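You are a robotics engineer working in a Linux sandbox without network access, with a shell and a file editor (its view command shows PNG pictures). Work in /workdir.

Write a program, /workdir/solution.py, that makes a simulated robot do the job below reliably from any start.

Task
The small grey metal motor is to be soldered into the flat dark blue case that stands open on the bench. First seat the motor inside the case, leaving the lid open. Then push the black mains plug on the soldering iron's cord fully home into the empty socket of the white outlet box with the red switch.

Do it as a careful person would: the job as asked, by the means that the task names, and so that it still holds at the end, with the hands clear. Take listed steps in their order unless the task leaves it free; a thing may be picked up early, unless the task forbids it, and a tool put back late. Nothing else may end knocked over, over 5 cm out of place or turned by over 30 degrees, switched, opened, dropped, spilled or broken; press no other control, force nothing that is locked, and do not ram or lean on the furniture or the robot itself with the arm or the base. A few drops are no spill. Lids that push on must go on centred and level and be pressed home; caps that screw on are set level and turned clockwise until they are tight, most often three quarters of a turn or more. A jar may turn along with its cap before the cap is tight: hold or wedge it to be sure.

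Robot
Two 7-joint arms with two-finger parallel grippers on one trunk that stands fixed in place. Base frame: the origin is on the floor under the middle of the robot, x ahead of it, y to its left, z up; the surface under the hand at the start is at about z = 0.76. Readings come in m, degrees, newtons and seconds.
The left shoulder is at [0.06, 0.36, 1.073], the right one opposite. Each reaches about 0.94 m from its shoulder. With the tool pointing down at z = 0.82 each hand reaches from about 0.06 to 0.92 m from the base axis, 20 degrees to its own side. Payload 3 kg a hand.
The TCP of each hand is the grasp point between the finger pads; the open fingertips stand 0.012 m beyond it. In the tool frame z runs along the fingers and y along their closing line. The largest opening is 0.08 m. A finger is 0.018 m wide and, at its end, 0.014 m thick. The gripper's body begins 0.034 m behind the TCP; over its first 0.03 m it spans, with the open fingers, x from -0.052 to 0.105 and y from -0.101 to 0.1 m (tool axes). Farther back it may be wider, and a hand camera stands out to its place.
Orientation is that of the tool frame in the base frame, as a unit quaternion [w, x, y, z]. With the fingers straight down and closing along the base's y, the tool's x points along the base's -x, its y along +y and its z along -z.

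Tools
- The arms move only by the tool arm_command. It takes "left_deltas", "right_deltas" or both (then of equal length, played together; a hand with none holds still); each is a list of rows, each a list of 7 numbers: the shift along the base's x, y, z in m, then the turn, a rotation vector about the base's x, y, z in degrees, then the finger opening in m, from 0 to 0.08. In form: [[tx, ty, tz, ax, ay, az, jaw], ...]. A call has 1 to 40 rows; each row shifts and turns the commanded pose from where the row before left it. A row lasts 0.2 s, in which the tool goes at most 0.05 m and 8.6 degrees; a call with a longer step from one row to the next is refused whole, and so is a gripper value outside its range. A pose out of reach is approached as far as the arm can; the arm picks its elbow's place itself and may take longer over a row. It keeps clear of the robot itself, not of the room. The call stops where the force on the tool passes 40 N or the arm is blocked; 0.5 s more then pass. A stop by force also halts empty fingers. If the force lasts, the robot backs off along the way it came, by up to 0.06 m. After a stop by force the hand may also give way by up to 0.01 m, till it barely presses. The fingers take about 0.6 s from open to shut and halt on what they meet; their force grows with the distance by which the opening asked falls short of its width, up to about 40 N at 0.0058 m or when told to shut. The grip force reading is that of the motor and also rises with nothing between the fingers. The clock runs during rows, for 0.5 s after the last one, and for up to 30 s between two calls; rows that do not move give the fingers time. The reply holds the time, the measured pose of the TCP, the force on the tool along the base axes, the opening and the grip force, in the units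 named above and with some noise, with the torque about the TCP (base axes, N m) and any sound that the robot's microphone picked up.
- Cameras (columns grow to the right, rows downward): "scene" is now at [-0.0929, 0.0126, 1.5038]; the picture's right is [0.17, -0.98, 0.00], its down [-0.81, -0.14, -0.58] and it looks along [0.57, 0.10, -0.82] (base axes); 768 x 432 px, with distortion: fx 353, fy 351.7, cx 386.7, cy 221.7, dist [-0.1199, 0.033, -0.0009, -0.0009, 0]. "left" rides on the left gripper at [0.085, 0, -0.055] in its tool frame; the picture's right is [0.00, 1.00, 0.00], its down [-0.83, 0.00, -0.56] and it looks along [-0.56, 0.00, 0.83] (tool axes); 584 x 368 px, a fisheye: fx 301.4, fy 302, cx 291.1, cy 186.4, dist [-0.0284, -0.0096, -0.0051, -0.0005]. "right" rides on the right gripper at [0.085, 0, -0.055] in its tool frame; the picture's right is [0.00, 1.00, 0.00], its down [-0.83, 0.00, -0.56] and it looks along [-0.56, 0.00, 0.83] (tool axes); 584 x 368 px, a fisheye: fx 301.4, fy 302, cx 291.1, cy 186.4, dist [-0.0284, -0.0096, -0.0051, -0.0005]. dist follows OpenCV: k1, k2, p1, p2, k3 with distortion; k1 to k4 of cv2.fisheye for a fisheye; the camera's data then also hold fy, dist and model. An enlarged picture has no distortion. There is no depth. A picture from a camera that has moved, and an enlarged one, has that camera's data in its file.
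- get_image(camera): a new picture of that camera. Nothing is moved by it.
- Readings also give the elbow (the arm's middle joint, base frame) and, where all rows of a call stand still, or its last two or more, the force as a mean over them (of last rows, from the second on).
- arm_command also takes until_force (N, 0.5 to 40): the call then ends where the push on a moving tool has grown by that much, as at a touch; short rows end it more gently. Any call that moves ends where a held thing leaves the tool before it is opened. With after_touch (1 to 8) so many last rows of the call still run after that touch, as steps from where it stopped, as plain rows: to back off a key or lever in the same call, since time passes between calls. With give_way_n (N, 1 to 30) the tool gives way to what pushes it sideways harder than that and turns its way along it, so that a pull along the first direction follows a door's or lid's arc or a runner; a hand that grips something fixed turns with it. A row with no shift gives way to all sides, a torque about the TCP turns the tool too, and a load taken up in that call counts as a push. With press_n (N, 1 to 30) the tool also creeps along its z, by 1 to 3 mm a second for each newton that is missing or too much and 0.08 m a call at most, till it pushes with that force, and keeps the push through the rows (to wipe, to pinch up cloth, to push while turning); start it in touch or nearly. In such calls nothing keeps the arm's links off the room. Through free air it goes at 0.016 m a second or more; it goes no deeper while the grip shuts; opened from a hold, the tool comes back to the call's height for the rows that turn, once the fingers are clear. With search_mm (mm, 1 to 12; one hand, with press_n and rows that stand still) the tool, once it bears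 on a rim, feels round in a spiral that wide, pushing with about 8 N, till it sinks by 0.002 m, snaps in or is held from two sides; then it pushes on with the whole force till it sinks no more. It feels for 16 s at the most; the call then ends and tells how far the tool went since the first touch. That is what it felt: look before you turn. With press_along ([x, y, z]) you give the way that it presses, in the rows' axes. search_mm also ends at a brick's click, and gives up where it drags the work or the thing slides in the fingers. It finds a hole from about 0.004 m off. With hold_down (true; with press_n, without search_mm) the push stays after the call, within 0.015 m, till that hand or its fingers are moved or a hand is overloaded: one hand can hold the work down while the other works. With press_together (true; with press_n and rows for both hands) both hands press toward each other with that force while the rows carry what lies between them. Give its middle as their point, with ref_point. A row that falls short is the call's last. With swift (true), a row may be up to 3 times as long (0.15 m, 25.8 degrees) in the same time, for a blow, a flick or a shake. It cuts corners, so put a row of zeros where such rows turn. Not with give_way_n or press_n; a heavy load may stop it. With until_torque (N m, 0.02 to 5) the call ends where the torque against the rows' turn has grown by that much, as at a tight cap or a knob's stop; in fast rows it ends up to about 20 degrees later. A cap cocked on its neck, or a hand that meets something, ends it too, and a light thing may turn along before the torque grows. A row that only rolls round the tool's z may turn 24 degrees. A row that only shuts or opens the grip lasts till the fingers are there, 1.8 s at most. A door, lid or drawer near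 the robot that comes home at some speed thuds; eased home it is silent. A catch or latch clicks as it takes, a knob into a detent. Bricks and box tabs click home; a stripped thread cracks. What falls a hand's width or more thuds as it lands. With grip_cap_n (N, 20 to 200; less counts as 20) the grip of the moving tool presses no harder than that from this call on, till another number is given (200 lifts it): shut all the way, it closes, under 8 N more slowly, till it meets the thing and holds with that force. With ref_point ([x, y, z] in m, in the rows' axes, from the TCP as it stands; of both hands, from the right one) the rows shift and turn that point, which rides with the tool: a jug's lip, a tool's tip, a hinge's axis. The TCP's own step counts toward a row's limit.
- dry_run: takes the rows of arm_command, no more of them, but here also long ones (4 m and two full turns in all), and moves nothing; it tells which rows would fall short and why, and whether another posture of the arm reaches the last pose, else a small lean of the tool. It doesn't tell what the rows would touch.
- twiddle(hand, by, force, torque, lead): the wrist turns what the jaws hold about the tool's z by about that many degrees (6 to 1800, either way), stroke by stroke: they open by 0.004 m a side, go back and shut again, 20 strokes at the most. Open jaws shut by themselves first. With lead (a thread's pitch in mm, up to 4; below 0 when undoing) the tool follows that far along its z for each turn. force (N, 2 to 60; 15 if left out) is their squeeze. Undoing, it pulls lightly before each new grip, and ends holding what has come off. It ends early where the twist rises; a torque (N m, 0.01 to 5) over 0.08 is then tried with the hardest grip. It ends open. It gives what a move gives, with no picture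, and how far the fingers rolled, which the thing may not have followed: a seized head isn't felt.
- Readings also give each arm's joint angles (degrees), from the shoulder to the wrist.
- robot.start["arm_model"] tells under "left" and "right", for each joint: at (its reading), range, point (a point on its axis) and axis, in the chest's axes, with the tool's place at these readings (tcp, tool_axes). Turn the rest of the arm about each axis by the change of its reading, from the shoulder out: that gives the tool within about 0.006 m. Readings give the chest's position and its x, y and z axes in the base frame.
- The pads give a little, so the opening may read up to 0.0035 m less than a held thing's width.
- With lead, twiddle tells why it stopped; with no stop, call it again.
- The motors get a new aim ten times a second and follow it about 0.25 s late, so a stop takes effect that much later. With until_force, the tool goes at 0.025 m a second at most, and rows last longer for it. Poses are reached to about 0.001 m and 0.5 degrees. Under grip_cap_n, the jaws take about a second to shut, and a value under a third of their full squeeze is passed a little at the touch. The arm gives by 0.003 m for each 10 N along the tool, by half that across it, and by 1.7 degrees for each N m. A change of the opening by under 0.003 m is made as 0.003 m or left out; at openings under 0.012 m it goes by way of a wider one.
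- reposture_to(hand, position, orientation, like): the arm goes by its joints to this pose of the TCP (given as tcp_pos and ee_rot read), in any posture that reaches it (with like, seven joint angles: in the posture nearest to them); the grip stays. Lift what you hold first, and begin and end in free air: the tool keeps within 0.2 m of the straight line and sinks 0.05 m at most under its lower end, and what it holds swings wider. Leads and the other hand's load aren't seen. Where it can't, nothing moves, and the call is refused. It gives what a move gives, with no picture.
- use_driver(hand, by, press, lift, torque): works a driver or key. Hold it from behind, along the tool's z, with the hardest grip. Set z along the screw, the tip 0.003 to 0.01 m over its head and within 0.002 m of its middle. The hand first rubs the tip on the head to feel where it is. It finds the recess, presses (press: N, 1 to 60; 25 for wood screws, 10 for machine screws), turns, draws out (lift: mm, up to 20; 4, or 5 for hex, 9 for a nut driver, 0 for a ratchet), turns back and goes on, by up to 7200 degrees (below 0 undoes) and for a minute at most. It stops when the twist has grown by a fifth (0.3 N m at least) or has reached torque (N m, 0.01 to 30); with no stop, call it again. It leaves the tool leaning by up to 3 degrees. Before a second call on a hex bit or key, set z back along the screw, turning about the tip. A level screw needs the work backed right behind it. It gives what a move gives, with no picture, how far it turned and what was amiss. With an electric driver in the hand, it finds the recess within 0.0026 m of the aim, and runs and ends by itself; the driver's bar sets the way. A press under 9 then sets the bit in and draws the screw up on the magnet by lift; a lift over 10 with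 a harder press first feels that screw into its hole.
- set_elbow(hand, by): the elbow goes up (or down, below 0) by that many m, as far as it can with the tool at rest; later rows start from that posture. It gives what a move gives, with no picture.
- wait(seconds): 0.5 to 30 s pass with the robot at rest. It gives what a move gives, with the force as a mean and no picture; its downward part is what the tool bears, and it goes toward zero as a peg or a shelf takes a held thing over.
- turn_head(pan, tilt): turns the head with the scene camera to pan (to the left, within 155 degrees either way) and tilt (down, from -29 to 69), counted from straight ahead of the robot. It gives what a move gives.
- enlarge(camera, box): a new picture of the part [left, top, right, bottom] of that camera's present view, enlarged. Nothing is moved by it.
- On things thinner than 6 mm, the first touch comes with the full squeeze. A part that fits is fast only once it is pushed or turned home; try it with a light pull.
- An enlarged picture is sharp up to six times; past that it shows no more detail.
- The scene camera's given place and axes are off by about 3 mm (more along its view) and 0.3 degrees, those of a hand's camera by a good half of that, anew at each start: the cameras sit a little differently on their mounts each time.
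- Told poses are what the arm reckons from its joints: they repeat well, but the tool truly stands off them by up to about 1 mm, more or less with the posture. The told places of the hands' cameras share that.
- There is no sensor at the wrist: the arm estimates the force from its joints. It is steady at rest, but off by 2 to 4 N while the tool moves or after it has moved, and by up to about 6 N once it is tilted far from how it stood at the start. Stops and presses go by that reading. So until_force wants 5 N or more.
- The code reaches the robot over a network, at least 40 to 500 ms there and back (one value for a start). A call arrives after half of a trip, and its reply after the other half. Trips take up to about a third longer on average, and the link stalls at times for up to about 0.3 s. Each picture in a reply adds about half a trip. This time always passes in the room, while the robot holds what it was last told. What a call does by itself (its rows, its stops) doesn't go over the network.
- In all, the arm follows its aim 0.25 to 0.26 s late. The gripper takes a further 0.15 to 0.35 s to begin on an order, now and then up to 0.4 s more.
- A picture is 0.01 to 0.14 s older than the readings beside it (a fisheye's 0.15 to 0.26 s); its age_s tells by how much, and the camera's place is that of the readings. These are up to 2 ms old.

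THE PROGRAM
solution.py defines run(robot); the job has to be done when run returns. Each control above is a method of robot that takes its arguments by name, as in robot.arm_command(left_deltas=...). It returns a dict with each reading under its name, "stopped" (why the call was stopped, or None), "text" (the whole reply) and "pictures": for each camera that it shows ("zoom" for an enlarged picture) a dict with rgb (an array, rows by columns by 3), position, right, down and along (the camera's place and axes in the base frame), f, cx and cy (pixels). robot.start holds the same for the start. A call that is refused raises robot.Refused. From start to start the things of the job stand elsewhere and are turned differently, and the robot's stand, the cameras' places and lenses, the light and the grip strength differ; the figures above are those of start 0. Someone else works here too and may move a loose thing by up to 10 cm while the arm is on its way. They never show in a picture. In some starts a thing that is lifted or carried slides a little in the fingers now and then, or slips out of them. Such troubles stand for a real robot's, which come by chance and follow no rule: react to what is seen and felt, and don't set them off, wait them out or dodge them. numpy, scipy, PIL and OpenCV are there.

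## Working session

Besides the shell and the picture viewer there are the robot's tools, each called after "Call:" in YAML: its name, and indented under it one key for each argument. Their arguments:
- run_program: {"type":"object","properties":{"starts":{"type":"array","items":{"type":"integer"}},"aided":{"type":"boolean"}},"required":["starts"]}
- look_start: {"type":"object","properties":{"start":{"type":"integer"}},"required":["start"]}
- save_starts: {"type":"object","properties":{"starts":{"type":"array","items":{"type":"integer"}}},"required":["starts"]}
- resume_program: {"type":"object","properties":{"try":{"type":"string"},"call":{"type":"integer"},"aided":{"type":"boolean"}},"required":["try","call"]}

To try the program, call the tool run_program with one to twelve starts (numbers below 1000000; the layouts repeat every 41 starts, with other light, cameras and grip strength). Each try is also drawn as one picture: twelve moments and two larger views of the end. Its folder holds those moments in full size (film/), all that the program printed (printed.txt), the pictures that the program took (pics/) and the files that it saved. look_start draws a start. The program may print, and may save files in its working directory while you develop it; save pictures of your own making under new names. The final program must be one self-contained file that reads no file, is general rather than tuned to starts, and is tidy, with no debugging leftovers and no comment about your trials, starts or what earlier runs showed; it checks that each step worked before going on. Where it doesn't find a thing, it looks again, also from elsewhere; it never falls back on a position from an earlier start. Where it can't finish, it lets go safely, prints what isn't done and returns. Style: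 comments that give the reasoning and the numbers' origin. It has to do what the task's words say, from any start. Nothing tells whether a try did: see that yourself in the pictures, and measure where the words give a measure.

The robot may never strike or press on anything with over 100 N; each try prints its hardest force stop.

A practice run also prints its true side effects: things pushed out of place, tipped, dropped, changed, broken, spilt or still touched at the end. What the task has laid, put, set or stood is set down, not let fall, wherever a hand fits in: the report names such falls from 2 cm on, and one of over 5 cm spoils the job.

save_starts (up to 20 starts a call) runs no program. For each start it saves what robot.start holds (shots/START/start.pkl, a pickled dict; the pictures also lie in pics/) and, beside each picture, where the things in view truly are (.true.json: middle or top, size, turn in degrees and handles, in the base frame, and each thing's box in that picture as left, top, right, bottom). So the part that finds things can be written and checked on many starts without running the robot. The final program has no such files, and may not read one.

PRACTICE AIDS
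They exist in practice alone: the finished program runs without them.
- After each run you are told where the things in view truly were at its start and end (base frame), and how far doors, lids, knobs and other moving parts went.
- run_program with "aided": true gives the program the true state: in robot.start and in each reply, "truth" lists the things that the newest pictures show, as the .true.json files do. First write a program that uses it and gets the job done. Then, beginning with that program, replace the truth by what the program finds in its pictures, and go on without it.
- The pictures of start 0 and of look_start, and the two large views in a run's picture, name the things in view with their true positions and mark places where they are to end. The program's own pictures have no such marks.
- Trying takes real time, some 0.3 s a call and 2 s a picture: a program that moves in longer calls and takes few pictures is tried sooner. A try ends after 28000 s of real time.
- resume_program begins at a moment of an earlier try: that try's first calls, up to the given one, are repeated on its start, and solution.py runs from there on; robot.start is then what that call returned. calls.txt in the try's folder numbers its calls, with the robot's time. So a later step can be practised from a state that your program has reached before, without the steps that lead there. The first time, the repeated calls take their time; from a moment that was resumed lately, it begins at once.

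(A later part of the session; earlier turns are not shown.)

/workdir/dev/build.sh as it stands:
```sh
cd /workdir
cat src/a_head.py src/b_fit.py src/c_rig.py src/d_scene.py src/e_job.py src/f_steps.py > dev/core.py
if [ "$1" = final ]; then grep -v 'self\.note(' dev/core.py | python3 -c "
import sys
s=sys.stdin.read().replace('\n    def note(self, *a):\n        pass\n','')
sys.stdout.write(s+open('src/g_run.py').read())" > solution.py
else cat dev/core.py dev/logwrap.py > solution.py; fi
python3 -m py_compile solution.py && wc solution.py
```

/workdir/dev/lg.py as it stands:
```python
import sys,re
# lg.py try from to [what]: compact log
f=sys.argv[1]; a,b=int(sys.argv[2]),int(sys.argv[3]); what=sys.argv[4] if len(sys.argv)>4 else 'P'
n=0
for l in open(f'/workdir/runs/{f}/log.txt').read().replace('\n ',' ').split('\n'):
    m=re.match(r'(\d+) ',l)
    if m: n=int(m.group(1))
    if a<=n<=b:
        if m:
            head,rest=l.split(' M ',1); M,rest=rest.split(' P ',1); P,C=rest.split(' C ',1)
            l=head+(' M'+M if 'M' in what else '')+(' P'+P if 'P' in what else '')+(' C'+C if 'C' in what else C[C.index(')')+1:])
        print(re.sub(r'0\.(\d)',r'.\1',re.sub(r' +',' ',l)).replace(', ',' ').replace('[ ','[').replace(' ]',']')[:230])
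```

Call:
run_program:
  starts: [61,69,21,63,52,28]
  aided: true

```text
start 61: the program ran to its end; ended at 196 s after 132 calls; force stops 0; side effects: none; picture: runs/028_start61/film.png
truly, at the start (base frame, m): small motor middle [0.292, 0.102, 0.77], turned -143.0 degrees; flat bit case middle [0.554, 0.136, 0.768], turned 84.0 degrees; soldering iron plug middle [0.73, 0.04, 0.781], turned 59.0 degrees; socket middle [0.885, 0.04, 0.79], turned -90.0 degrees; blue bottle cap middle [0.75, -0.295, 0.871], turned -90.0 degrees; white solvent dish middle [0.59, -0.29, 0.777], turned -90.0 degrees; steel parts dish middle [0.67, -0.18, 0.77], turned -90.0 degrees; alcohol bottle middle [0.75, -0.295, 0.818], turned -90.0 degrees; spliced stiff wire middle [0.772, -0.194, 0.763], turned -82.0 degrees; large screwdriver middle [0.71, 0.335, 0.771], turned -15.0 degrees; test lamp middle [0.84, -0.145, 0.784], turned -85.0 degrees; bit case lid middle [0.549, 0.092, 0.816], turned to 95.0 degrees (shut 0.0, open 95.0); soldering iron cord middle [0.61, 0.28, 0.765]; wire nippers middle [0.708, 0.387, 0.767], turned 5.0 degrees; nipper handle middle [0.715, 0.34, 0.778], turned to 29.8 degrees (shut 0.0, open 30.0); black meter lead middle [0.673, 0.531, 0.763]
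truly, at the end (base frame, m): small motor middle [0.541, 0.14, 0.775], turned 83.0 degrees; flat bit case middle [0.554, 0.136, 0.768], turned 84.0 degrees; soldering iron plug middle [0.885, 0.04, 0.804], turned -90.0 degrees; socket middle [0.885, 0.04, 0.79], turned -90.0 degrees; blue bottle cap middle [0.75, -0.295, 0.871], turned -90.0 degrees; soldering iron cord middle [0.625, 0.28, 0.767]; bit case lid middle [0.549, 0.092, 0.816], turned to 95.0 degrees (shut 0.0, open 95.0); steel parts dish middle [0.67, -0.18, 0.77], turned -90.0 degrees; large screwdriver middle [0.71, 0.335, 0.771], turned -15.0 degrees; white solvent dish middle [0.59, -0.29, 0.777], turned -90.0 degrees; nipper handle middle [0.715, 0.34, 0.778], turned to 29.8 degrees (shut 0.0, open 30.0); alcohol bottle middle [0.75, -0.295, 0.818], turned -90.0 degrees; small screwdriver middle [0.733, 0.292, 0.767], turned -18.0 degrees; wire nippers middle [0.708, 0.387, 0.767], turned 5.0 degrees; spliced stiff wire middle [0.772, -0.194, 0.763], turned -82.0 degrees; red test probe middle [0.77, 0.369, 0.77], turned -137.0 degrees
truly, parts that move: bit case lid turns from 0 (shut) to 95 (open) degrees: 95 at the start, 95 to 95 on the way, 95 at the end; nipper handle turns from 0 (shut) to 30 (open) degrees: 29.8 at the start, 29.8 to 29.8 on the way, 29.8 at the end; tweezer leaf turns from 0 (shut) to 3 (open) degrees: 3.2 at the start, 3.2 to 3.2 on the way, 3.2 at the end; bench outlet switch turns from -12 (shut) to 12 (open) degrees: -12 at the start, -12 to -12 on the way, -12 at the end; stand solder reel turns from -720 (shut) to 720 (open) degrees: 0 at the start, 0 to 0 on the way, 0 at the end; salvage drawer slides from 0 (shut) to 105 (open) mm: 0 at the start, 0 to 0 on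 the way, 0 at the end; cells drawer slides from 0 (shut) to 105 (open) mm: 0 at the start, 0 to 0 on the way, 0 at the end; resistors drawer slides from 0 (shut) to 105 (open) mm: 0 at the start, 0 to 0 on the way, 0 at the end
pushed 0.804 True; Done.

start 69: the program ran to its end; ended at 199 s after 145 calls; force stops 0; side effects: none; picture: runs/028_start69/film.png
truly, at the start (base frame, m): small motor middle [0.363, 0.173, 0.77], turned 79.0 degrees; flat bit case middle [0.542, -0.175, 0.768], turned -160.0 degrees; soldering iron plug middle [0.619, 0.047, 0.781], turned -164.0 degrees; socket middle [0.885, -0.06, 0.79], turned -90.0 degrees; bit case lid middle [0.583, -0.16, 0.816], turned to 95.0 degrees (shut 0.0, open 95.0); soldering iron cord middle [0.583, 0.201, 0.764]; large screwdriver middle [0.71, 0.235, 0.771], turned -15.0 degrees; blue bottle cap middle [0.75, -0.395, 0.871], turned -90.0 degrees; steel parts dish middle [0.67, -0.28, 0.77], turned -90.0 degrees; nipper handle middle [0.715, 0.24, 0.778], turned to 29.8 degrees (shut 0.0, open 30.0); small screwdriver middle [0.733, 0.192, 0.767], turned -18.0 degrees; white solvent dish middle [0.59, -0.39, 0.777], turned -90.0 degrees; wire nippers middle [0.708, 0.287, 0.767], turned 5.0 degrees; alcohol bottle middle [0.75, -0.395, 0.818], turned -90.0 degrees; spliced stiff wire middle [0.772, -0.294, 0.763], turned -82.0 degrees; red test probe middle [0.77, 0.268, 0.77], turned -137.0 degrees
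truly, at the end (base frame, m): small motor middle [0.543, -0.175, 0.774], turned 20.0 degrees; flat bit case middle [0.542, -0.175, 0.768], turned -160.0 degrees; soldering iron plug middle [0.885, -0.06, 0.804], turned -90.0 degrees; socket middle [0.885, -0.06, 0.79], turned -90.0 degrees; bit case lid middle [0.583, -0.16, 0.816], turned to 95.0 degrees (shut 0.0, open 95.0); blue bottle cap middle [0.75, -0.395, 0.871], turned -90.0 degrees; soldering iron cord middle [0.641, 0.185, 0.766]; steel parts dish middle [0.67, -0.28, 0.77], turned -90.0 degrees; large screwdriver middle [0.71, 0.235, 0.771], turned -15.0 degrees; white solvent dish middle [0.59, -0.39, 0.777], turned -90.0 degrees; nipper handle middle [0.715, 0.24, 0.778], turned to 29.8 degrees (shut 0.0, open 30.0); alcohol bottle middle [0.75, -0.395, 0.818], turned -90.0 degrees; small screwdriver middle [0.733, 0.192, 0.767], turned -18.0 degrees; wire nippers middle [0.708, 0.287, 0.767], turned 5.0 degrees; spliced stiff wire middle [0.772, -0.294, 0.763], turned -82.0 degrees; red test probe middle [0.77, 0.268, 0.77], turned -137.0 degrees
truly, parts that move: bit case lid turns from 0 (shut) to 95 (open) degrees: 95 at the start, 95 to 95 on the way, 95 at the end; nipper handle turns from 0 (shut) to 30 (open) degrees: 29.8 at the start, 29.8 to 29.8 on the way, 29.8 at the end; iron temperature wheel turns from -125 (shut) to 125 (open) degrees: 25 at the start, 25 to 25 on the way, 25 at the end; bench outlet switch turns from -12 (shut) to 12 (open) degrees: -12 at the start, -12 to -12 on the way, -12 at the end; tweezer leaf turns from 0 (shut) to 3 (open) degrees: 3.2 at the start, 3.2 to 3.2 on the way, 3.2 at the end; stand solder reel turns from -720 (shut) to 720 (open) degrees: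 0 at the start, 0 to 0 on the way, 0 at the end; parts box lid turns from 0 (shut) to 110 (open) degrees: 91 at the start, 91 to 91 on the way, 91 at the end
Setback: stopped in row 3 (left hand): the held thing left the tool; the commanded pose is now the measured one
pushed 0.804 True; Done.

start 21: the program ran to its end; ended at 316 s after 226 calls; force stops 0; side effects: none; picture: runs/028_start21/film.png
truly, at the start (base frame, m): small motor middle [0.698, 0.089, 0.771], turned 115.0 degrees; flat bit case middle [0.694, -0.017, 0.768], turned -146.0 degrees; soldering iron plug middle [0.654, 0.091, 0.781], turned -17.0 degrees; socket middle [0.885, 0.04, 0.79], turned -90.0 degrees; blue bottle cap middle [0.75, -0.295, 0.871], turned -90.0 degrees; soldering iron cord middle [0.595, 0.283, 0.764]; large screwdriver middle [0.71, 0.335, 0.771], turned -15.0 degrees; white solvent dish middle [0.59, -0.29, 0.777], turned -90.0 degrees; alcohol bottle middle [0.75, -0.295, 0.818], turned -90.0 degrees; steel parts dish middle [0.67, -0.18, 0.77], turned -90.0 degrees; nipper handle middle [0.715, 0.34, 0.778], turned to 29.8 degrees (shut 0.0, open 30.0); small screwdriver middle [0.733, 0.292, 0.767], turned -18.0 degrees; wire nippers middle [0.708, 0.387, 0.767], turned 5.0 degrees; spliced stiff wire middle [0.772, -0.194, 0.763], turned -82.0 degrees; bit case lid middle [0.73, 0.008, 0.816], turned to 95.0 degrees (shut 0.0, open 95.0); test lamp middle [0.84, -0.145, 0.784], turned -85.0 degrees
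truly, at the end (base frame, m): small motor middle [0.737, -0.051, 0.775], turned -133.0 degrees; flat bit case middle [0.741, -0.043, 0.768], turned -133.0 degrees; soldering iron plug middle [0.885, 0.04, 0.804], turned -90.0 degrees; socket middle [0.885, 0.04, 0.79], turned -90.0 degrees; blue bottle cap middle [0.75, -0.295, 0.871], turned -90.0 degrees; soldering iron cord middle [0.64, 0.276, 0.766]; steel parts dish middle [0.67, -0.18, 0.77], turned -90.0 degrees; large screwdriver middle [0.71, 0.335, 0.771], turned -15.0 degrees; white solvent dish middle [0.59, -0.29, 0.777], turned -90.0 degrees; nipper handle middle [0.715, 0.34, 0.778], turned to 29.8 degrees (shut 0.0, open 30.0); alcohol bottle middle [0.75, -0.295, 0.818], turned -90.0 degrees; small screwdriver middle [0.733, 0.292, 0.767], turned -18.0 degrees; bit case lid middle [0.771, -0.011, 0.816], turned to 95.0 degrees (shut 0.0, open 95.0); spliced stiff wire middle [0.772, -0.194, 0.763], turned -82.0 degrees; wire nippers middle [0.708, 0.387, 0.767], turned 5.0 degrees; red test probe middle [0.77, 0.368, 0.77], turned -137.0 degrees
truly, parts that move: nipper handle turns from 0 (shut) to 30 (open) degrees: 29.8 at the start, 29.8 to 29.8 on the way, 29.8 at the end; bit case lid turns from 0 (shut) to 95 (open) degrees: 95 at the start, 95 to 95 on the way, 95 at the end; tweezer leaf turns from 0 (shut) to 3 (open) degrees: 3.2 at the start, 3.2 to 3.2 on the way, 3.2 at the end; iron temperature wheel turns from -125 (shut) to 125 (open) degrees: 25 at the start, 25 to 25 on the way, 25 at the end; bench outlet switch turns from -12 (shut) to 12 (open) degrees: -12 at the start, -12 to -12 on the way, -12 at the end; cells drawer slides from 0 (shut) to 105 (open) mm: 0 at the start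, 0 to 0 on the way, 0 at the end; stand solder reel turns from -720 (shut) to 720 (open) degrees: 0 at the start, 0 to 0 on the way, 0 at the end; salvage drawer slides from 0 (shut) to 105 (open) mm: 0 at the start, 0 to 0 on the way, 0 at the end
Setback: stopped in row 4 (left hand): the held thing left the tool; the commanded pose is now the measured one
Setback: found no way to take the motor
Setback: the case isn't where it was
pushed 0.804 True; Done.

start 63: the program ran to its end; ended at 165 s after 122 calls; force stops 0; side effects: none; picture: runs/028_start63/film.png
truly, at the start (base frame, m): small motor middle [0.352, 0.213, 0.77], turned 78.0 degrees; flat bit case middle [0.687, -0.114, 0.768], turned -124.0 degrees; soldering iron plug middle [0.58, -0.076, 0.781], turned 68.0 degrees; socket middle [0.885, -0.06, 0.79], turned -90.0 degrees; soldering iron cord middle [0.59, 0.18, 0.765]; large screwdriver middle [0.71, 0.235, 0.771], turned -15.0 degrees; bit case lid middle [0.712, -0.078, 0.816], turned to 95.0 degrees (shut 0.0, open 95.0); steel parts dish middle [0.67, -0.28, 0.77], turned -90.0 degrees; white solvent dish middle [0.59, -0.39, 0.777], turned -90.0 degrees; blue bottle cap middle [0.75, -0.395, 0.871], turned -90.0 degrees; nipper handle middle [0.715, 0.24, 0.778], turned to 29.8 degrees (shut 0.0, open 30.0); wire nippers middle [0.708, 0.287, 0.767], turned 5.0 degrees; small screwdriver middle [0.733, 0.192, 0.767], turned -18.0 degrees; alcohol bottle middle [0.75, -0.395, 0.818], turned -90.0 degrees; spliced stiff wire middle [0.772, -0.294, 0.763], turned -82.0 degrees; red test probe middle [0.77, 0.268, 0.77], turned -137.0 degrees
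truly, at the end (base frame, m): small motor middle [0.685, -0.108, 0.775], turned 32.0 degrees; flat bit case middle [0.687, -0.114, 0.768], turned -124.0 degrees; soldering iron plug middle [0.885, -0.06, 0.804], turned -90.0 degrees; socket middle [0.885, -0.06, 0.79], turned -90.0 degrees; blue bottle cap middle [0.75, -0.395, 0.871], turned -90.0 degrees; soldering iron cord middle [0.617, 0.166, 0.768]; steel parts dish middle [0.67, -0.28, 0.77], turned -90.0 degrees; large screwdriver middle [0.71, 0.235, 0.771], turned -15.0 degrees; white solvent dish middle [0.59, -0.39, 0.777], turned -90.0 degrees; nipper handle middle [0.715, 0.24, 0.778], turned to 29.8 degrees (shut 0.0, open 30.0); alcohol bottle middle [0.75, -0.395, 0.818], turned -90.0 degrees; small screwdriver middle [0.733, 0.192, 0.767], turned -18.0 degrees; bit case lid middle [0.712, -0.078, 0.816], turned to 95.0 degrees (shut 0.0, open 95.0); wire nippers middle [0.708, 0.287, 0.767], turned 5.0 degrees; spliced stiff wire middle [0.772, -0.294, 0.763], turned -82.0 degrees; red test probe middle [0.77, 0.268, 0.77], turned -137.0 degrees
truly, parts that move: bit case lid turns from 0 (shut) to 95 (open) degrees: 95 at the start, 95 to 95 on the way, 95 at the end; nipper handle turns from 0 (shut) to 30 (open) degrees: 29.8 at the start, 29.8 to 29.8 on the way, 29.8 at the end; tweezer leaf turns from 0 (shut) to 3 (open) degrees: 3.2 at the start, 3.2 to 3.2 on the way, 3.2 at the end; iron temperature wheel turns from -125 (shut) to 125 (open) degrees: 25 at the start, 25 to 25 on the way, 25 at the end; bench outlet switch turns from -12 (shut) to 12 (open) degrees: -12 at the start, -12 to -12 on the way, -12 at the end; stand solder reel turns from -720 (shut) to 720 (open) degrees: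 0 at the start, 0 to 0 on the way, 0 at the end; parts box lid turns from 0 (shut) to 110 (open) degrees: 91 at the start, 91 to 91 on the way, 91 at the end
pushed 0.804 True; Done.

start 52: the program ran to its end; ended at 338 s after 215 calls; force stops 0; side effects: none; picture: runs/028_start52/film.png
truly, at the start (base frame, m): small motor middle [0.377, -0.005, 0.77], turned 73.0 degrees; flat bit case middle [0.638, 0.152, 0.768], turned -91.0 degrees; soldering iron plug middle [0.682, 0.062, 0.781], turned 155.0 degrees; socket middle [0.885, 0.04, 0.79], turned -90.0 degrees; bit case lid middle [0.639, 0.196, 0.816], turned to 95.0 degrees (shut 0.0, open 95.0); soldering iron cord middle [0.611, 0.307, 0.765]; large screwdriver middle [0.71, 0.335, 0.771], turned -15.0 degrees; nipper handle middle [0.715, 0.34, 0.778], turned to 29.8 degrees (shut 0.0, open 30.0); small screwdriver middle [0.733, 0.292, 0.767], turned -18.0 degrees; wire nippers middle [0.708, 0.387, 0.767], turned 5.0 degrees; red test probe middle [0.77, 0.368, 0.77], turned -137.0 degrees; old toothbrush middle [0.793, 0.354, 0.767], turned -37.0 degrees; black test probe middle [0.759, 0.439, 0.766], turned 10.0 degrees; white solvent dish middle [0.59, -0.29, 0.777], turned -90.0 degrees; blue bottle cap middle [0.75, -0.295, 0.871], turned -90.0 degrees; red meter plug middle [0.781, 0.492, 0.793], turned -87.0 degrees
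truly, at the end (base frame, m): small motor middle [0.639, 0.133, 0.774], turned -91.0 degrees; flat bit case middle [0.638, 0.152, 0.768], turned -91.0 degrees; soldering iron plug middle [0.885, 0.04, 0.804], turned -90.0 degrees; socket middle [0.885, 0.04, 0.79], turned -90.0 degrees; bit case lid middle [0.639, 0.196, 0.816], turned to 95.0 degrees (shut 0.0, open 95.0); blue bottle cap middle [0.75, -0.295, 0.871], turned -90.0 degrees; soldering iron cord middle [0.641, 0.27, 0.773]; steel parts dish middle [0.67, -0.18, 0.77], turned -90.0 degrees; large screwdriver middle [0.71, 0.335, 0.771], turned -15.0 degrees; white solvent dish middle [0.59, -0.29, 0.777], turned -90.0 degrees; nipper handle middle [0.715, 0.34, 0.778], turned to 29.8 degrees (shut 0.0, open 30.0); alcohol bottle middle [0.75, -0.295, 0.818], turned -90.0 degrees; small screwdriver middle [0.733, 0.292, 0.767], turned -18.0 degrees; spliced stiff wire middle [0.772, -0.194, 0.763], turned -82.0 degrees; wire nippers middle [0.708, 0.387, 0.767], turned 5.0 degrees; red test probe middle [0.77, 0.368, 0.77], turned -137.0 degrees
truly, parts that move: bit case lid turns from 0 (shut) to 95 (open) degrees: 95 at the start, 95 to 95 on the way, 95 at the end; nipper handle turns from 0 (shut) to 30 (open) degrees: 29.8 at the start, 29.8 to 29.8 on the way, 29.8 at the end; iron temperature wheel turns from -125 (shut) to 125 (open) degrees: 25 at the start, 25 to 25 on the way, 25 at the end; bench outlet switch turns from -12 (shut) to 12 (open) degrees: -12 at the start, -12 to -12 on the way, -12 at the end; stand solder reel turns from -720 (shut) to 720 (open) degrees: 0 at the start, 0 to 0 on the way, 0 at the end; salvage drawer slides from 0 (shut) to 105 (open) mm: 0 at the start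, 0 to 0 on the way, 0 at the end; sleeves drawer slides from 0 (shut) to 105 (open) mm: 0 at the start, 0 to 0 on the way, 0 at the end; cells drawer slides from 0 (shut) to 105 (open) mm: 0 at the start, 0 to 0 on the way, 0 at the end
Setback: stopped in row 9 (right hand): the held thing left the tool; the commanded pose is now the measured one
Setback: stopped in row 3 (left hand): the held thing left the tool; the commanded pose is now the measured one
Setback: stopped in row 12 (left hand): the held thing left the tool; the commanded pose is now the measured one
pushed 0.804 True; Done.

start 28: the program ran to its end; ended at 201 s after 110 calls; force stops 0; side effects: none; picture: runs/028_start28/film.png
truly, at the start (base frame, m): small motor middle [0.363, 0.173, 0.77], turned 79.0 degrees; flat bit case middle [0.542, -0.175, 0.768], turned -159.0 degrees; soldering iron plug middle [0.619, 0.047, 0.781], turned -164.0 degrees; socket middle [0.885, -0.06, 0.79], turned -90.0 degrees; white solvent dish middle [0.59, -0.39, 0.777], turned -90.0 degrees; bit case lid middle [0.583, -0.16, 0.816], turned to 95.0 degrees (shut 0.0, open 95.0); blue bottle cap middle [0.75, -0.395, 0.871], turned -90.0 degrees; steel parts dish middle [0.67, -0.28, 0.77], turned -90.0 degrees; alcohol bottle middle [0.75, -0.395, 0.818], turned -90.0 degrees; soldering iron cord middle [0.583, 0.201, 0.764]; large screwdriver middle [0.71, 0.235, 0.771], turned -15.0 degrees; spliced stiff wire middle [0.772, -0.294, 0.763], turned -82.0 degrees; nipper handle middle [0.715, 0.24, 0.778], turned to 29.8 degrees (shut 0.0, open 30.0); small screwdriver middle [0.733, 0.192, 0.767], turned -18.0 degrees; wire nippers middle [0.708, 0.287, 0.767], turned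 5.0 degrees; test lamp middle [0.84, -0.245, 0.784], turned -85.0 degrees
truly, at the end (base frame, m): small motor middle [0.54, -0.17, 0.775], turned 22.0 degrees; flat bit case middle [0.542, -0.175, 0.768], turned -160.0 degrees; soldering iron plug middle [0.885, -0.06, 0.804], turned -90.0 degrees; socket middle [0.885, -0.06, 0.79], turned -90.0 degrees; blue bottle cap middle [0.75, -0.395, 0.871], turned -90.0 degrees; bit case lid middle [0.583, -0.16, 0.816], turned to 95.0 degrees (shut 0.0, open 95.0); soldering iron cord middle [0.64, 0.185, 0.766]; steel parts dish middle [0.67, -0.28, 0.77], turned -90.0 degrees; large screwdriver middle [0.71, 0.235, 0.771], turned -15.0 degrees; white solvent dish middle [0.59, -0.39, 0.777], turned -90.0 degrees; nipper handle middle [0.715, 0.24, 0.778], turned to 29.8 degrees (shut 0.0, open 30.0); alcohol bottle middle [0.75, -0.395, 0.818], turned -90.0 degrees; small screwdriver middle [0.733, 0.192, 0.767], turned -18.0 degrees; wire nippers middle [0.708, 0.287, 0.767], turned 5.0 degrees; spliced stiff wire middle [0.772, -0.294, 0.763], turned -82.0 degrees; red test probe middle [0.77, 0.269, 0.77], turned -137.0 degrees
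truly, parts that move: bit case lid turns from 0 (shut) to 95 (open) degrees: 95 at the start, 95 to 95 on the way, 95 at the end; nipper handle turns from 0 (shut) to 30 (open) degrees: 29.8 at the start, 29.8 to 29.8 on the way, 29.8 at the end; bench outlet switch turns from -12 (shut) to 12 (open) degrees: -12 at the start, -12 to -12 on the way, -12 at the end; tweezer leaf turns from 0 (shut) to 3 (open) degrees: 3.2 at the start, 3.2 to 3.2 on the way, 3.2 at the end; stand solder reel turns from -720 (shut) to 720 (open) degrees: 0 at the start, 0 to 0 on the way, 0 at the end; parts box lid turns from 0 (shut) to 110 (open) degrees: 91 at the start, 91 to 91 on the way, 91 at the end
pushed 0.804 True; Done.
```

```bash
cd /workdir && python3 dev/lg.py 028_start21 28 150 MC | grep -v best_fit | cut -c1-215 | awk 'NR<=75'; python3 dev/slips.py | grep 028_
```

```text
29 37.6 l [.7064 .1162 .9089] [204.6 29.8 .3] [.8 -.2 -.2] .08 M([.698 .089 .771] 115.0 38) C([.694 -.017 .768] -146.0) 95.0 
# check motor match .68 seen .110 shift 5.0 known-err [.6 -.1 -1.8] yaw -.2 tilt -0/38
# choose left 3.91 .046 [205. 30.] [34. 30.] aside None .5s
33 4.7 l [.7047 .1156 .8584] [205. 3.1 -0.] [.6 -.6 0.] .0461 M([.698 .089 .771] 115.0 38) C([.694 -.017 .768] -146.0) 95.0 
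34 42.3 l [.7035 .0914 .8029] [205. 3.1 -0.] [.1 -.1 .2] .0461 M([.698 .089 .771] 115.0 38) C([.694 -.017 .768] -146.0) 95.0 
# check motor match .76 seen .106 shift 2.0 known-err [-.2 -.4 -1.9] yaw .1 tilt -1/38
# check case match .60 seen .486 shift 2.3 known-err [.8 -.1] yaw .2 lid 94.7/95.0
36 44.2 l [.6984 .0888 .7762] [205.5 30. -.4] [-1.7 .6 4.4] .0458 M([.698 .089 .771] 115.0 38) C([.694 -.017 .768] -146.0) 95.0 
37 46.5 l [.6986 .0878 .7759] [205.4 29.9 .3] [-.2 -3.6 2.9] .0333 M([.696 .087 .77] 115.0 49) C([.694 -.017 .768] -146.0) 95.0 
38 47.6 l [.7035 .103 .8284] [205.1 29.6 -.3] [.6 -1.1 -.3] .0287 M([.707 .09 .772] 124.0 12) C([.694 -.017 .768] -146.0) 95.0 stopped in row 4 (left hand): the held t
!! 38 arm_command ['stopped in row 4 (left hand): the held thing left the tool; the commanded pose is now the measured one']
# seat_motor [] SETBACK stopped in row 4 (left hand): the held thing left the tool; the commanded pose is now the measured one
39 48.8 l [.704 .1034 .8283] [205. 29.7 -.4] [.8 -1.6 -.5] .0009 M([.694 .083 .771] 115.0 78) C([.694 -.017 .768] -146.0) 95.0 
40 5.0 l [.704 .1034 .8283] [205. 29.7 -.4] [.8 -1.5 -.4] .0139 M([.694 .083 .771] 115.0 78) C([.694 -.017 .768] -146.0) 95.0 
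41 51.9 l [.712 .1306 .9124] [205.1 29.6 -.4] [.5 -2.2 -1.] .0139 M([.694 .083 .771] 115.0 78) C([.694 -.017 .768] -146.0) 95.0 
43 58.6 l [.6044 .2494 1.05] [90. -0. -.2] [.8 -.4 -.9] .08 M([.694 .083 .771] 115.0 78) C([.694 -.017 .768] -146.0) 95.0 
45 62.4 r [.6059 -.1695 1.0498] [-9.2 -.1 -.1] [0. -1.5 -.2] .08 M([.694 .083 .771] 115.0 78) C([.694 -.017 .768] -146.0) 95.0 
# survey missing None socket [.5 .2 .0] yaw .1 | M [1.4 .6 -1.8] yaw -.3 tilt -0/78 | P [.8 .8 -.2] yaw .8 tilt -0,-1/1 | clutter 5180 cord 2063 6.2s
# survey ended 6.2s
60 73.3 l [.3604 .5601 1.0802] [1.148e+02 -1.970e+01 1.000e-01] [1.9 -.6 -1.1] .08 M([.694 .083 .771] 115.0 78) C([.694 -.017 .768] -146.0) 95.0 
62 77.1 r [.3607 -.5613 1.0801] [-114.8 -19.8 -0.] [-.4 -1.6 -.3] .08 M([.694 .083 .771] 115.0 78) C([.694 -.017 .768] -146.0) 95.0 
# choose none .0s
# choose none .0s
# choose none .0s
# choose none .0s
# seat_motor [] SETBACK found no way to take the motor
64 82.1 l [.6053 .2498 1.0495] [9.2 -.3 0.] [.5 -.3 .5] .08 M([.694 .083 .771] 115.0 78) C([.694 -.017 .768] -146.0) 95.0 
66 85.9 r [.6053 -.1691 1.0499] [-9.2 -0. .2] [1. -1.1 -.3] .08 M([.694 .083 .771] 115.0 78) C([.694 -.017 .768] -146.0) 95.0 
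# survey missing None socket [.5 .2 .0] yaw .1 | M [1.4 .6 -1.8] yaw -.3 tilt -0/78 | P [.9 .8 -.3] yaw .8 tilt -0,-1/1 | clutter 5373 cord 2099 5.1s
# survey ended 5.2s
78 95.7 r [.3601 -.5611 1.0805] [-1.147e+02 -1.990e+01 -1.000e-01] [-1.9 -1.6 -.3] .08 M([.694 .083 .771] 115.0 78) C([.694 -.017 .768] -146.0) 95.0 
80 99.4 l [.3591 .5608 1.0804] [1.15e+02 -2.00e+01 -1.00e-01] [.9 -.2 -.8] .08 M([.694 .083 .771] 115.0 78) C([.694 -.017 .768] -146.0) 95.0 
# choose left 4.24 .056 [254. 15.] [254. 15.] aside 15 .4s
82 106.2 l [.6392 .1148 .9098] [254. 14.8 0.] [1.2 .4 -.7] .08 M([.694 .083 .771] 115.0 78) C([.694 -.017 .768] -146.0) 95.0 
# check plug match .97 seen .152 shift 2.9 known-err [.9 .8 -.3] yaw .8 tilt -0,-1/1
# choose left 4.16 .056 [254. 15.] [254. 15.] aside 15 .3s
86 108.5 l [.6379 .1132 .8778] [2.535e+02 1.530e+01 2.000e-01] [1.1 -1.2 .7] .056 M([.694 .083 .771] 115.0 78) C([.694 -.017 .768] -146.0) 95.0 
87 11.1 l [.6558 .097 .8241] [2.534e+02 1.490e+01 -1.000e-01] [-.3 .1 -.6] .056 M([.694 .083 .771] 115.0 78) C([.694 -.017 .768] -146.0) 95.0 
# check plug match .98 seen .146 shift 1.2 known-err [.3 -.1 -.3] yaw .6 tilt -0,-1/1
# check case match .46 seen .348 shift 1.6 known-err [.9 -.4] yaw .1 lid 94.6/95.0
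89 112.2 l [.6546 .091 .7938] [2.534e+02 1.490e+01 -1.000e-01] [.3 -.8 -.1] .056 M([.694 .083 .771] 115.0 78) C([.694 -.017 .768] -146.0) 95.0 
90 113.9 l [.6546 .0911 .794] [253.8 14.9 -0.] [-.1 -.1 .6] .0339 M([.694 .083 .771] 115.0 78) C([.694 -.017 .768] -146.0) 95.0 
91 115.7 l [.6377 .1128 .8785] [2.538e+02 1.490e+01 -1.000e-01] [.5 -1.3 -.9] .0339 M([.682 .078 .771] 115.0 151) C([.694 -.017 .768] -146.0) 95.0 
# choose left -3.83 .0 False [254. 15.] aside None .1s
93 12.3 l [.5777 .1431 .8196] [253.3 15.2 0.] [.3 -1. -.8] .0339 M([.682 .078 .771] 115.0 151) C([.694 -.017 .768] -146.0) 95.0 
94 122.7 l [.5778 .1429 .7937] [2.533e+02 1.510e+01 -1.000e-01] [.5 -.2 1.7] .0339 M([.682 .078 .771] 115.0 151) C([.694 -.017 .768] -146.0) 95.0 stopped in row 9 (left hand): the force 
95 123.8 l [.5778 .1429 .7937] [2.533e+02 1.510e+01 -1.000e-01] [.6 -.5 1.4] .047 M([.682 .078 .771] 115.0 151) C([.694 -.017 .768] -146.0) 95.0 
96 126.0 l [.5775 .1432 .91] [2.535e+02 1.510e+01 -1.000e-01] [1.5 -.7 -1.9] .047 M([.682 .078 .771] 115.0 151) C([.694 -.017 .768] -146.0) 95.0 
# set_down ended 1.4s
# seat_motor ended 2.7s
98 133.0 l [.6069 .251 1.0502] [9.3 -.2 .3] [.5 -1.1 -2.1] .08 M([.682 .078 .771] 115.0 151) C([.694 -.017 .768] -146.0) 95.0 
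100 136.8 r [.605 -.1697 1.0496] [-90. -.1 .2] [-.3 -.8 -.2] .08 M([.682 .078 .771] 115.0 151) C([.694 -.017 .768] -146.0) 95.0 
# survey missing None socket [.5 .2 .0] yaw .1 | M [1.1 .5 -1.6] yaw -.4 tilt -0/151 | P [.7 .7 -.2] yaw -.5 tilt -1,-1/1 | clutter 5099 cord 1976 4.9s
# survey ended 5.0s
112 146.5 r [.3604 -.5597 1.0805] [-115. -19.8 0.] [-.5 -2.5 0.] .08 M([.682 .078 .771] 115.0 151) C([.694 -.017 .768] -146.0) 95.0 
114 15.2 l [.3598 .5604 1.0795] [114.7 -19.8 -.4] [1.6 -.2 -.5] .08 M([.682 .078 .771] 115.0 151) C([.694 -.017 .768] -146.0) 95.0 
# choose left 2.93 .04 [-65. 45.] [9. 45.] aside None 2.0s
116 16.9 l [.6692 .1031 .9086] [-65.1 45. -.1] [1.5 -.8 -.7] .08 M([.682 .078 .771] 115.0 151) C([.694 -.017 .768] -146.0) 95.0 
# check motor match .84 seen .110 shift 2.7 known-err [1.1 .5 -1.6] yaw -.4 tilt -0/151
# choose left 2.79 .04 [-65. 45.] [9. 45.] aside None 1.5s
120 165.1 l [.6675 .1022 .8566] [-65.1 44.9 -.1] [1.2 -1.2 1.3] .04 M([.682 .078 .771] 115.0 151) C([.694 -.017 .768] -146.0) 95.0 
121 166.7 l [.6804 .0812 .8022] [-64.7 45.2 .4] [2.3 -.4 .9] .04 M([.682 .078 .771] 115.0 151) C([.741 -.043 .768] -133.0) 95.0 
# check motor match .88 seen .106 shift 1.4 known-err [.6 -.4 -1.5] yaw .1 tilt 1/151
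# check case match .23 seen .300 shift 2.3 known-err [-45.6 25.8] yaw -12.8 lid 94.7/95.0
# confirm ['left' 'motor'] SETBACK the case isn't where it was
# seat_motor [] SETBACK the case isn't where it was
123 169.0 l [.6616 .1123 .9105] [-64.9 45.1 .3] [1.7 .3 -2.6] .04 M([.682 .078 .771] 115.0 151) C([.741 -.043 .768] -133.0) 95.0 
125 176.6 l [.606 .2504 1.05] [9.2 .2 .2] [.3 -.7 -1.] .08 M([.682 .078 .771] 115.0 151) C([.741 -.043 .768] -133.0) 95.0 
127 18.4 r [.6055 -.1693 1.0497] [-9.1 -.2 -.1] [-.3 -1.6 .5] .08 M([.682 .078 .771] 115.0 151) C([.741 -.043 .768] -133.0) 95.0 
# survey missing None socket [.5 .2 .0] yaw .1 | M [.9 .2 -1.7] yaw -.3 tilt -0/151 | P [.5 .6 -.3] yaw -.5 tilt -1,-1/1 | clutter 5147 cord 2048 5.0s
# survey ended 5.0s
139 19.1 r [.3602 -.561 1.079] [-114.7 -2.1 0.] [-1.2 -1.4 1.1] .08 M([.682 .078 .771] 115.0 151) C([.741 -.043 .768] -133.0) 95.0 
141 193.7 l [.3599 .56 1.0802] [115.2 -2.1 -.2] [2.8 -.9 -.5] .08 M([.682 .078 .771] 115.0 151) C([.741 -.043 .768] -133.0) 95.0 
# choose left 1.69 .04 [-65. 30.] [46. 45.] aside None 2.3s
143 204.8 l [.6643 .0997 .9094] [2.946e+02 2.980e+01 -1.000e-01] [1.2 -.3 -1.3] .08 M([.682 .078 .771] 115.0 151) C([.741 -.043 .768] -133.0) 95.0 
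028_start21 38 motor tcp [0.705 0.104 0.832] row 4 ( 6 then ([0.707, 0.09, 0.772], 12) later ([0.694, 0.083, 0.771], 78)
028_start52 39 motor tcp [0.528 0.071 0.819] row 9 ( 14 then ([0.488, 0.035, 0.771], 17) later ([0.488, 0.035, 0.771], 17)
028_start52 74 motor tcp [0.487 0.027 0.807] row 3 ( 3 then ([0.486, 0.025, 0.771], 14) later ([0.486, 0.025, 0.771], 14)
028_start52 107 motor tcp [0.534 0.058 0.819] row 12  22 then ([0.492, 0.017, 0.771], 117) later ([0.475, 0.001, 0.771], 14)
028_start69 38 motor tcp [0.361 0.163 0.809] row 3 ( 3 then ([0.362, 0.162, 0.771], 15) later ([0.362, 0.162, 0.771], 15)
```

```bash
cd /workdir && bash dev/build.sh final && cp dev/core.py dev/cores/029.py; cat src/g_run.py; grep -n "note\|truth\|open(\|pickle\|print(" solution.py; awk 'length>120' solution.py; python3 -m pyflakes solution.py 2>&1 | head; cat src/b_fit.py
```

```text
 1671 10854 87581 solution.py


def run(robot):
    Job(robot).work()
1663:                print(f"Setback: {setback}")
1667:        print("Not done, as last seen: " + "; ".join(left.values()) if left else "Done.")
python3.13: No module named pyflakes
# ---------------------------------------------------------------- pictures

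def log_colours(rgb):
    """Brightness, redness and blueness as logarithms, so that the exposure,
    which changes with every picture, drops out of the last two."""
    red, green, blue = np.moveaxis(np.log(rgb + 2.0), -1, 0)
    return np.array([(red + green + blue) / 3, red - green, blue - red])


def project(picture, points):
    """Columns and rows of the points in a picture; NaN outside its lens's field."""
    rays = points - picture["position"]
    x, y, z = (rays @ picture[axis] for axis in ("right", "down", "along"))
    k, slant = picture.get("dist"), np.arctan2(np.hypot(x, y), z)
    if picture.get("model") == "fisheye":
        scale = slant * np.polyval([*k[::-1], 1], slant ** 2) / np.hypot(x, y).clip(1e-9)
        u, v, field = x * scale, y * scale, np.radians(55)      # dark corners beyond
    else:
        u, v, field = x / z.clip(1e-3), y / z.clip(1e-3), np.radians(60)
        if picture.get("model") == "radial":
            r2 = u * u + v * v
            scale = np.polyval([k[4], k[1], k[0], 1], r2) + 2 * (k[2] * v + k[3] * u)
            u, v = u * scale + k[3] * r2, v * scale + k[2] * r2
    pixels = np.array([picture["cx"] + picture["f"] * u, picture["cy"] + picture.get("fy", picture["f"]) * v])
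    return np.where(slant < field, pixels, np.nan)


def sample_image(picture, image, points):
    return ndimage.map_coordinates(image, np.nan_to_num(project(picture, points)[::-1], nan=-9), order=1, cval=np.nan)


class Shot:
    """A picture as three measures, each from the yellow mat as that camera sees it.
    cool: 0 on the mat and about that on the wood, 0.27 on white, 0.4 on the motor
    and the plug, 0.55 to 0.9 on the case.
    red: 0.15 on the wood, over 0.6 on the switch.
    shade, the darkness against the 6 cm around: 0.5 in shadows, over 1.1 on the
    plug if it lies on the mat."""

    def __init__(self, camera, picture, tint, target, hands, looseness):
        self.camera, self.picture, self.eye = camera, picture, np.array(picture["position"])
        self.hands, self.looseness = hands, looseness
        self.pixel = np.linalg.norm(target - self.eye) / picture["f"]       # its size at the target
        if picture.get("model") != "fisheye":
            self.pixel *= max(unit(target - self.eye) @ picture["along"], 0.5) ** 1.5
        self.light, red, blue = log_colours(cv2.GaussianBlur(picture["rgb"].astype(np.float32), (0, 0), 1))
        self.red, self.cool = red - tint[0], blue - tint[1]
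        dull = ndimage.grey_opening(self.light, round(0.008 / self.pixel) | 1)      # without the shiny pins
        self.shade = (ndimage.grey_closing(dull, round(0.06 / self.pixel) | 1, mode="nearest") - self.light).clip(0)
        grey, not_blue = self.cool - self.red.clip(0), np.clip((0.7 - self.cool) / 0.2, 0, 1)
        self.looks = {"case": self.cool.clip(0, 0.5),
                      "plug": (grey + 0.4 * self.shade).clip(0, 0.8) * not_blue,
                      "motor": (grey + 0.2 * self.shade).clip(0, 0.5) * not_blue}

    def at(self, image, points):
        return sample_image(self.picture, image, points)

    def hidden(self, points, blocks, margin=0.003):
        """Which of the points lie behind a hand or a block (origin, axes, boxes)."""
        flat = points.reshape(-1, 3)
        hidden = np.zeros(len(flat), bool)
        for origin, axes, boxes in self.hands + blocks:
            boxes = boxes + [-margin, margin] - ((self.eye - origin) @ axes)[:, None]
            boxes = boxes[(boxes.prod(2) > 0).any(1)]       # not the camera's own housing
            scales = 1 / (axes.T @ (flat - self.eye).T + 1e-12)
            for part in np.array_split(boxes, 1 + len(boxes) * len(flat) // 100000):
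                low, high = part[..., :1] * scales, part[..., 1:] * scales
                enter, leave = np.minimum(low, high).max(1), np.maximum(low, high).min(1)
                hidden |= (enter.clip(0) < leave.clip(None, 1)).any(0)
        return hidden.reshape(points.shape[:-1])


def block(origin, axes, size):
    return origin, axes, np.array([-size / 2, size / 2]).T[None]


# ---------------------------------------------------------- fitting outlines

def rod(radius, start, end):
    """Points round both ends of a cylinder that runs along x or z."""
    ring = radius * level(np.arange(0, 360, 15.0)[:, None])
    if start[0] != end[0]:
        ring = ring[:, ::-1]
    return np.r_[ring + start, ring + end]


def rounded_box(size, radius):
    ball = unit(box_skin(np.ones(3), 0.13))
    return np.sign(ball) * (size / 2 - radius) + radius * ball


# The plug's round edges mirror the bench, so it looks 0.5 mm smaller than it is.
RIGID_PARTS = {
    "motor": [rod(MOTOR_RADIUS, (-MOTOR_BODY / 2, 0, 0), (MOTOR_BODY / 2, 0, 0)),
              rod(0.001, (MOTOR_BODY / 2, 0, 0), (MOTOR_BODY / 2 + MOTOR_SHAFT, 0, 0))],
    "plug": [rounded_box(PLUG - 0.0005, PLUG_ROUNDING),
             rod(RELIEF_RADIUS, (0, 0, RELIEF_END[2]), RELIEF_END),
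             *(rod(PIN_RADIUS, (0, y, 0), (0, y, TIPS[2])) for y in (-PIN_SPACING / 2, PIN_SPACING / 2))]}


def convex_parts(thing, poses):
    """The corners of each part of a thing, in each of the poses."""
    if thing == "case":
        tray, lid = corners(CASE, UP * CASE[2] / 2), corners(LID)
        return [np.array([on_case(case, tray) for case in poses]), np.array([on_lid(case, lid) for case in poses])]
    return [poses[:, None, :3] + part @ thing_axes(poses).swapaxes(1, 2) for part in RIGID_PARTS[thing]]


def outline(parts, eye, step):
    """Points along the outline of the parts as seen from the eye, in each of the
    poses, and the outward normals there. The first pose picks the points."""
    pieces, cones = [], []
    for part in parts:
        middle, rays = part[0].mean(0), part[0] - eye
        ahead, *across = np.linalg.svd([middle - eye])[2]
        flat = rays @ np.transpose(across) / (rays @ ahead)[:, None]
        hull = cv2.convexHull(flat.astype(np.float32), returnPoints=False)[:, 0]
        ring = part[:, np.r_[hull, hull[0]]]
        sides = np.diff(ring, axis=1)
        normals = np.cross(sides[0], unit(rays[hull]))
        ends = np.r_[0, np.cumsum(np.linalg.norm(normals, axis=1))]
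        normals = unit(normals) * np.sign((normals @ (eye - middle)).sum())
        side, share = np.divmod(np.interp(np.arange(0, ends[-1], step), ends, np.arange(len(ends))), 1)
        side = side.astype(int)
        pieces.append((ring[:, side] + sides[:, side] * share[:, None], normals[side]))
        cones.append(normals)
    points, normals = np.concatenate([p for p, _ in pieces], 1), np.concatenate([n for _, n in pieces])
    outer = np.all([((points[0] - eye) @ cone.T).max(1) > -1e-4 for cone in cones], axis=0)
    return points[:, outer], normals[outer]


def find_edges(shot, image, points, normals, window):
    """How far out from each point the image drops within the window, and how
    clearly (0 to 1; NaN outside the picture). A drop of 0.25 is a clear edge."""
    profiles = shot.at(image, points[:, None] + normals[:, None] * np.linspace(-window, window, 12)[:, None])
    outer = profiles[:, -2:].mean(1)
    drop = profiles[:, :2].mean(1) - outer
    share = np.clip((profiles - outer[:, None]) / drop.clip(0.01)[:, None], 0, 1).mean(1)
    offset = 2 * share - 1
    return offset * window * 12 / 11, np.clip(drop / 0.25, 0, 1) * (1 - offset ** 2)


class Fit(namedtuple("Fit", "pose match seen views")):
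    """Seen is the length of outline in view, match the share of it that shows as
    an edge, views the number of shots with 3 cm of it or more."""

    def worth(self):
        return (self.match - 0.3) * self.seen


BROAD, COARSE, FINE = (25, 25, 18, 18, 12), (8, 8, 6, 6, 4, 4, 3), (4, 3, 3, 2, 2, 1.5, 1.5, 1.2, 1.2)     # windows, mm


def fit(thing, start, spread, shots, blocks, windows, floor=None):
    """The pose at which a thing's outline lies on the edges in the shots, by
    Gauss-Newton steps within ever narrower windows. Spread is how sure the start
    is. Besides the pose, each shot has four unknowns: its camera's error of
    place, and up to a pixel by which blur swells the thing. With a floor (a
    height), the thing is drawn to rest on it."""
    count, step = len(start), 0.006 if thing == "case" else 0.002
    state = np.zeros(count + 4 * len(shots))       # in units of each unknown's spread
    for window in windows:
        parts = convex_parts(thing, start + spread * (state[:count] + 0.01 * np.eye(count + 1, count, -1)))
        rows, misses, hits = [np.eye(len(state))], [-state], []
        for shot, own in zip(shots, range(count, len(state), 4)):
            points, normals = outline(parts, shot.eye, step)
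            spots = points[0] + shot.looseness * state[own:own + 3] + shot.pixel * state[own + 3] * normals
            reach = max(window / 1000, 3.5 * shot.pixel)
            offsets, clear = find_edges(shot, shot.looks[thing], spots, normals, reach)
            seen = np.isfinite(clear) & ~shot.hidden(points[0], blocks)
            row = np.zeros((len(spots), len(state)))
            row[:, :count] = ((points[1:] - points[0]) * normals).sum(2).T / 0.01
            row[:, own:own + 3], row[:, own + 3] = shot.looseness * normals, shot.pixel
            weights = clear[seen] / (0.6 * reach)
            rows.append(row[seen] * weights[:, None])
            misses.append(offsets[seen] * weights)
            hits.append(clear[seen])
        if floor is not None:
            lowest = np.concatenate(parts, 1)[..., 2].min(1) - floor
            leeway = np.hypot(0.0015, max(lowest[0], 0) / 2)       # it may lie on the cord or a rim
            rows.append([np.pad((lowest[1:] - lowest[0]) / 0.01, (0, 4 * len(shots))) / leeway])
            misses.append([-lowest[0] / leeway])
        rows = np.concatenate(rows)
        state += np.linalg.solve(rows.T @ rows, rows.T @ np.concatenate(misses))
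    views, hits = sum(len(hit) * step > 0.03 for hit in hits), np.concatenate(hits)
    return Fit(start + spread * state[:count], hits.sum() / max(len(hits), 1), len(hits) * step, views)
```

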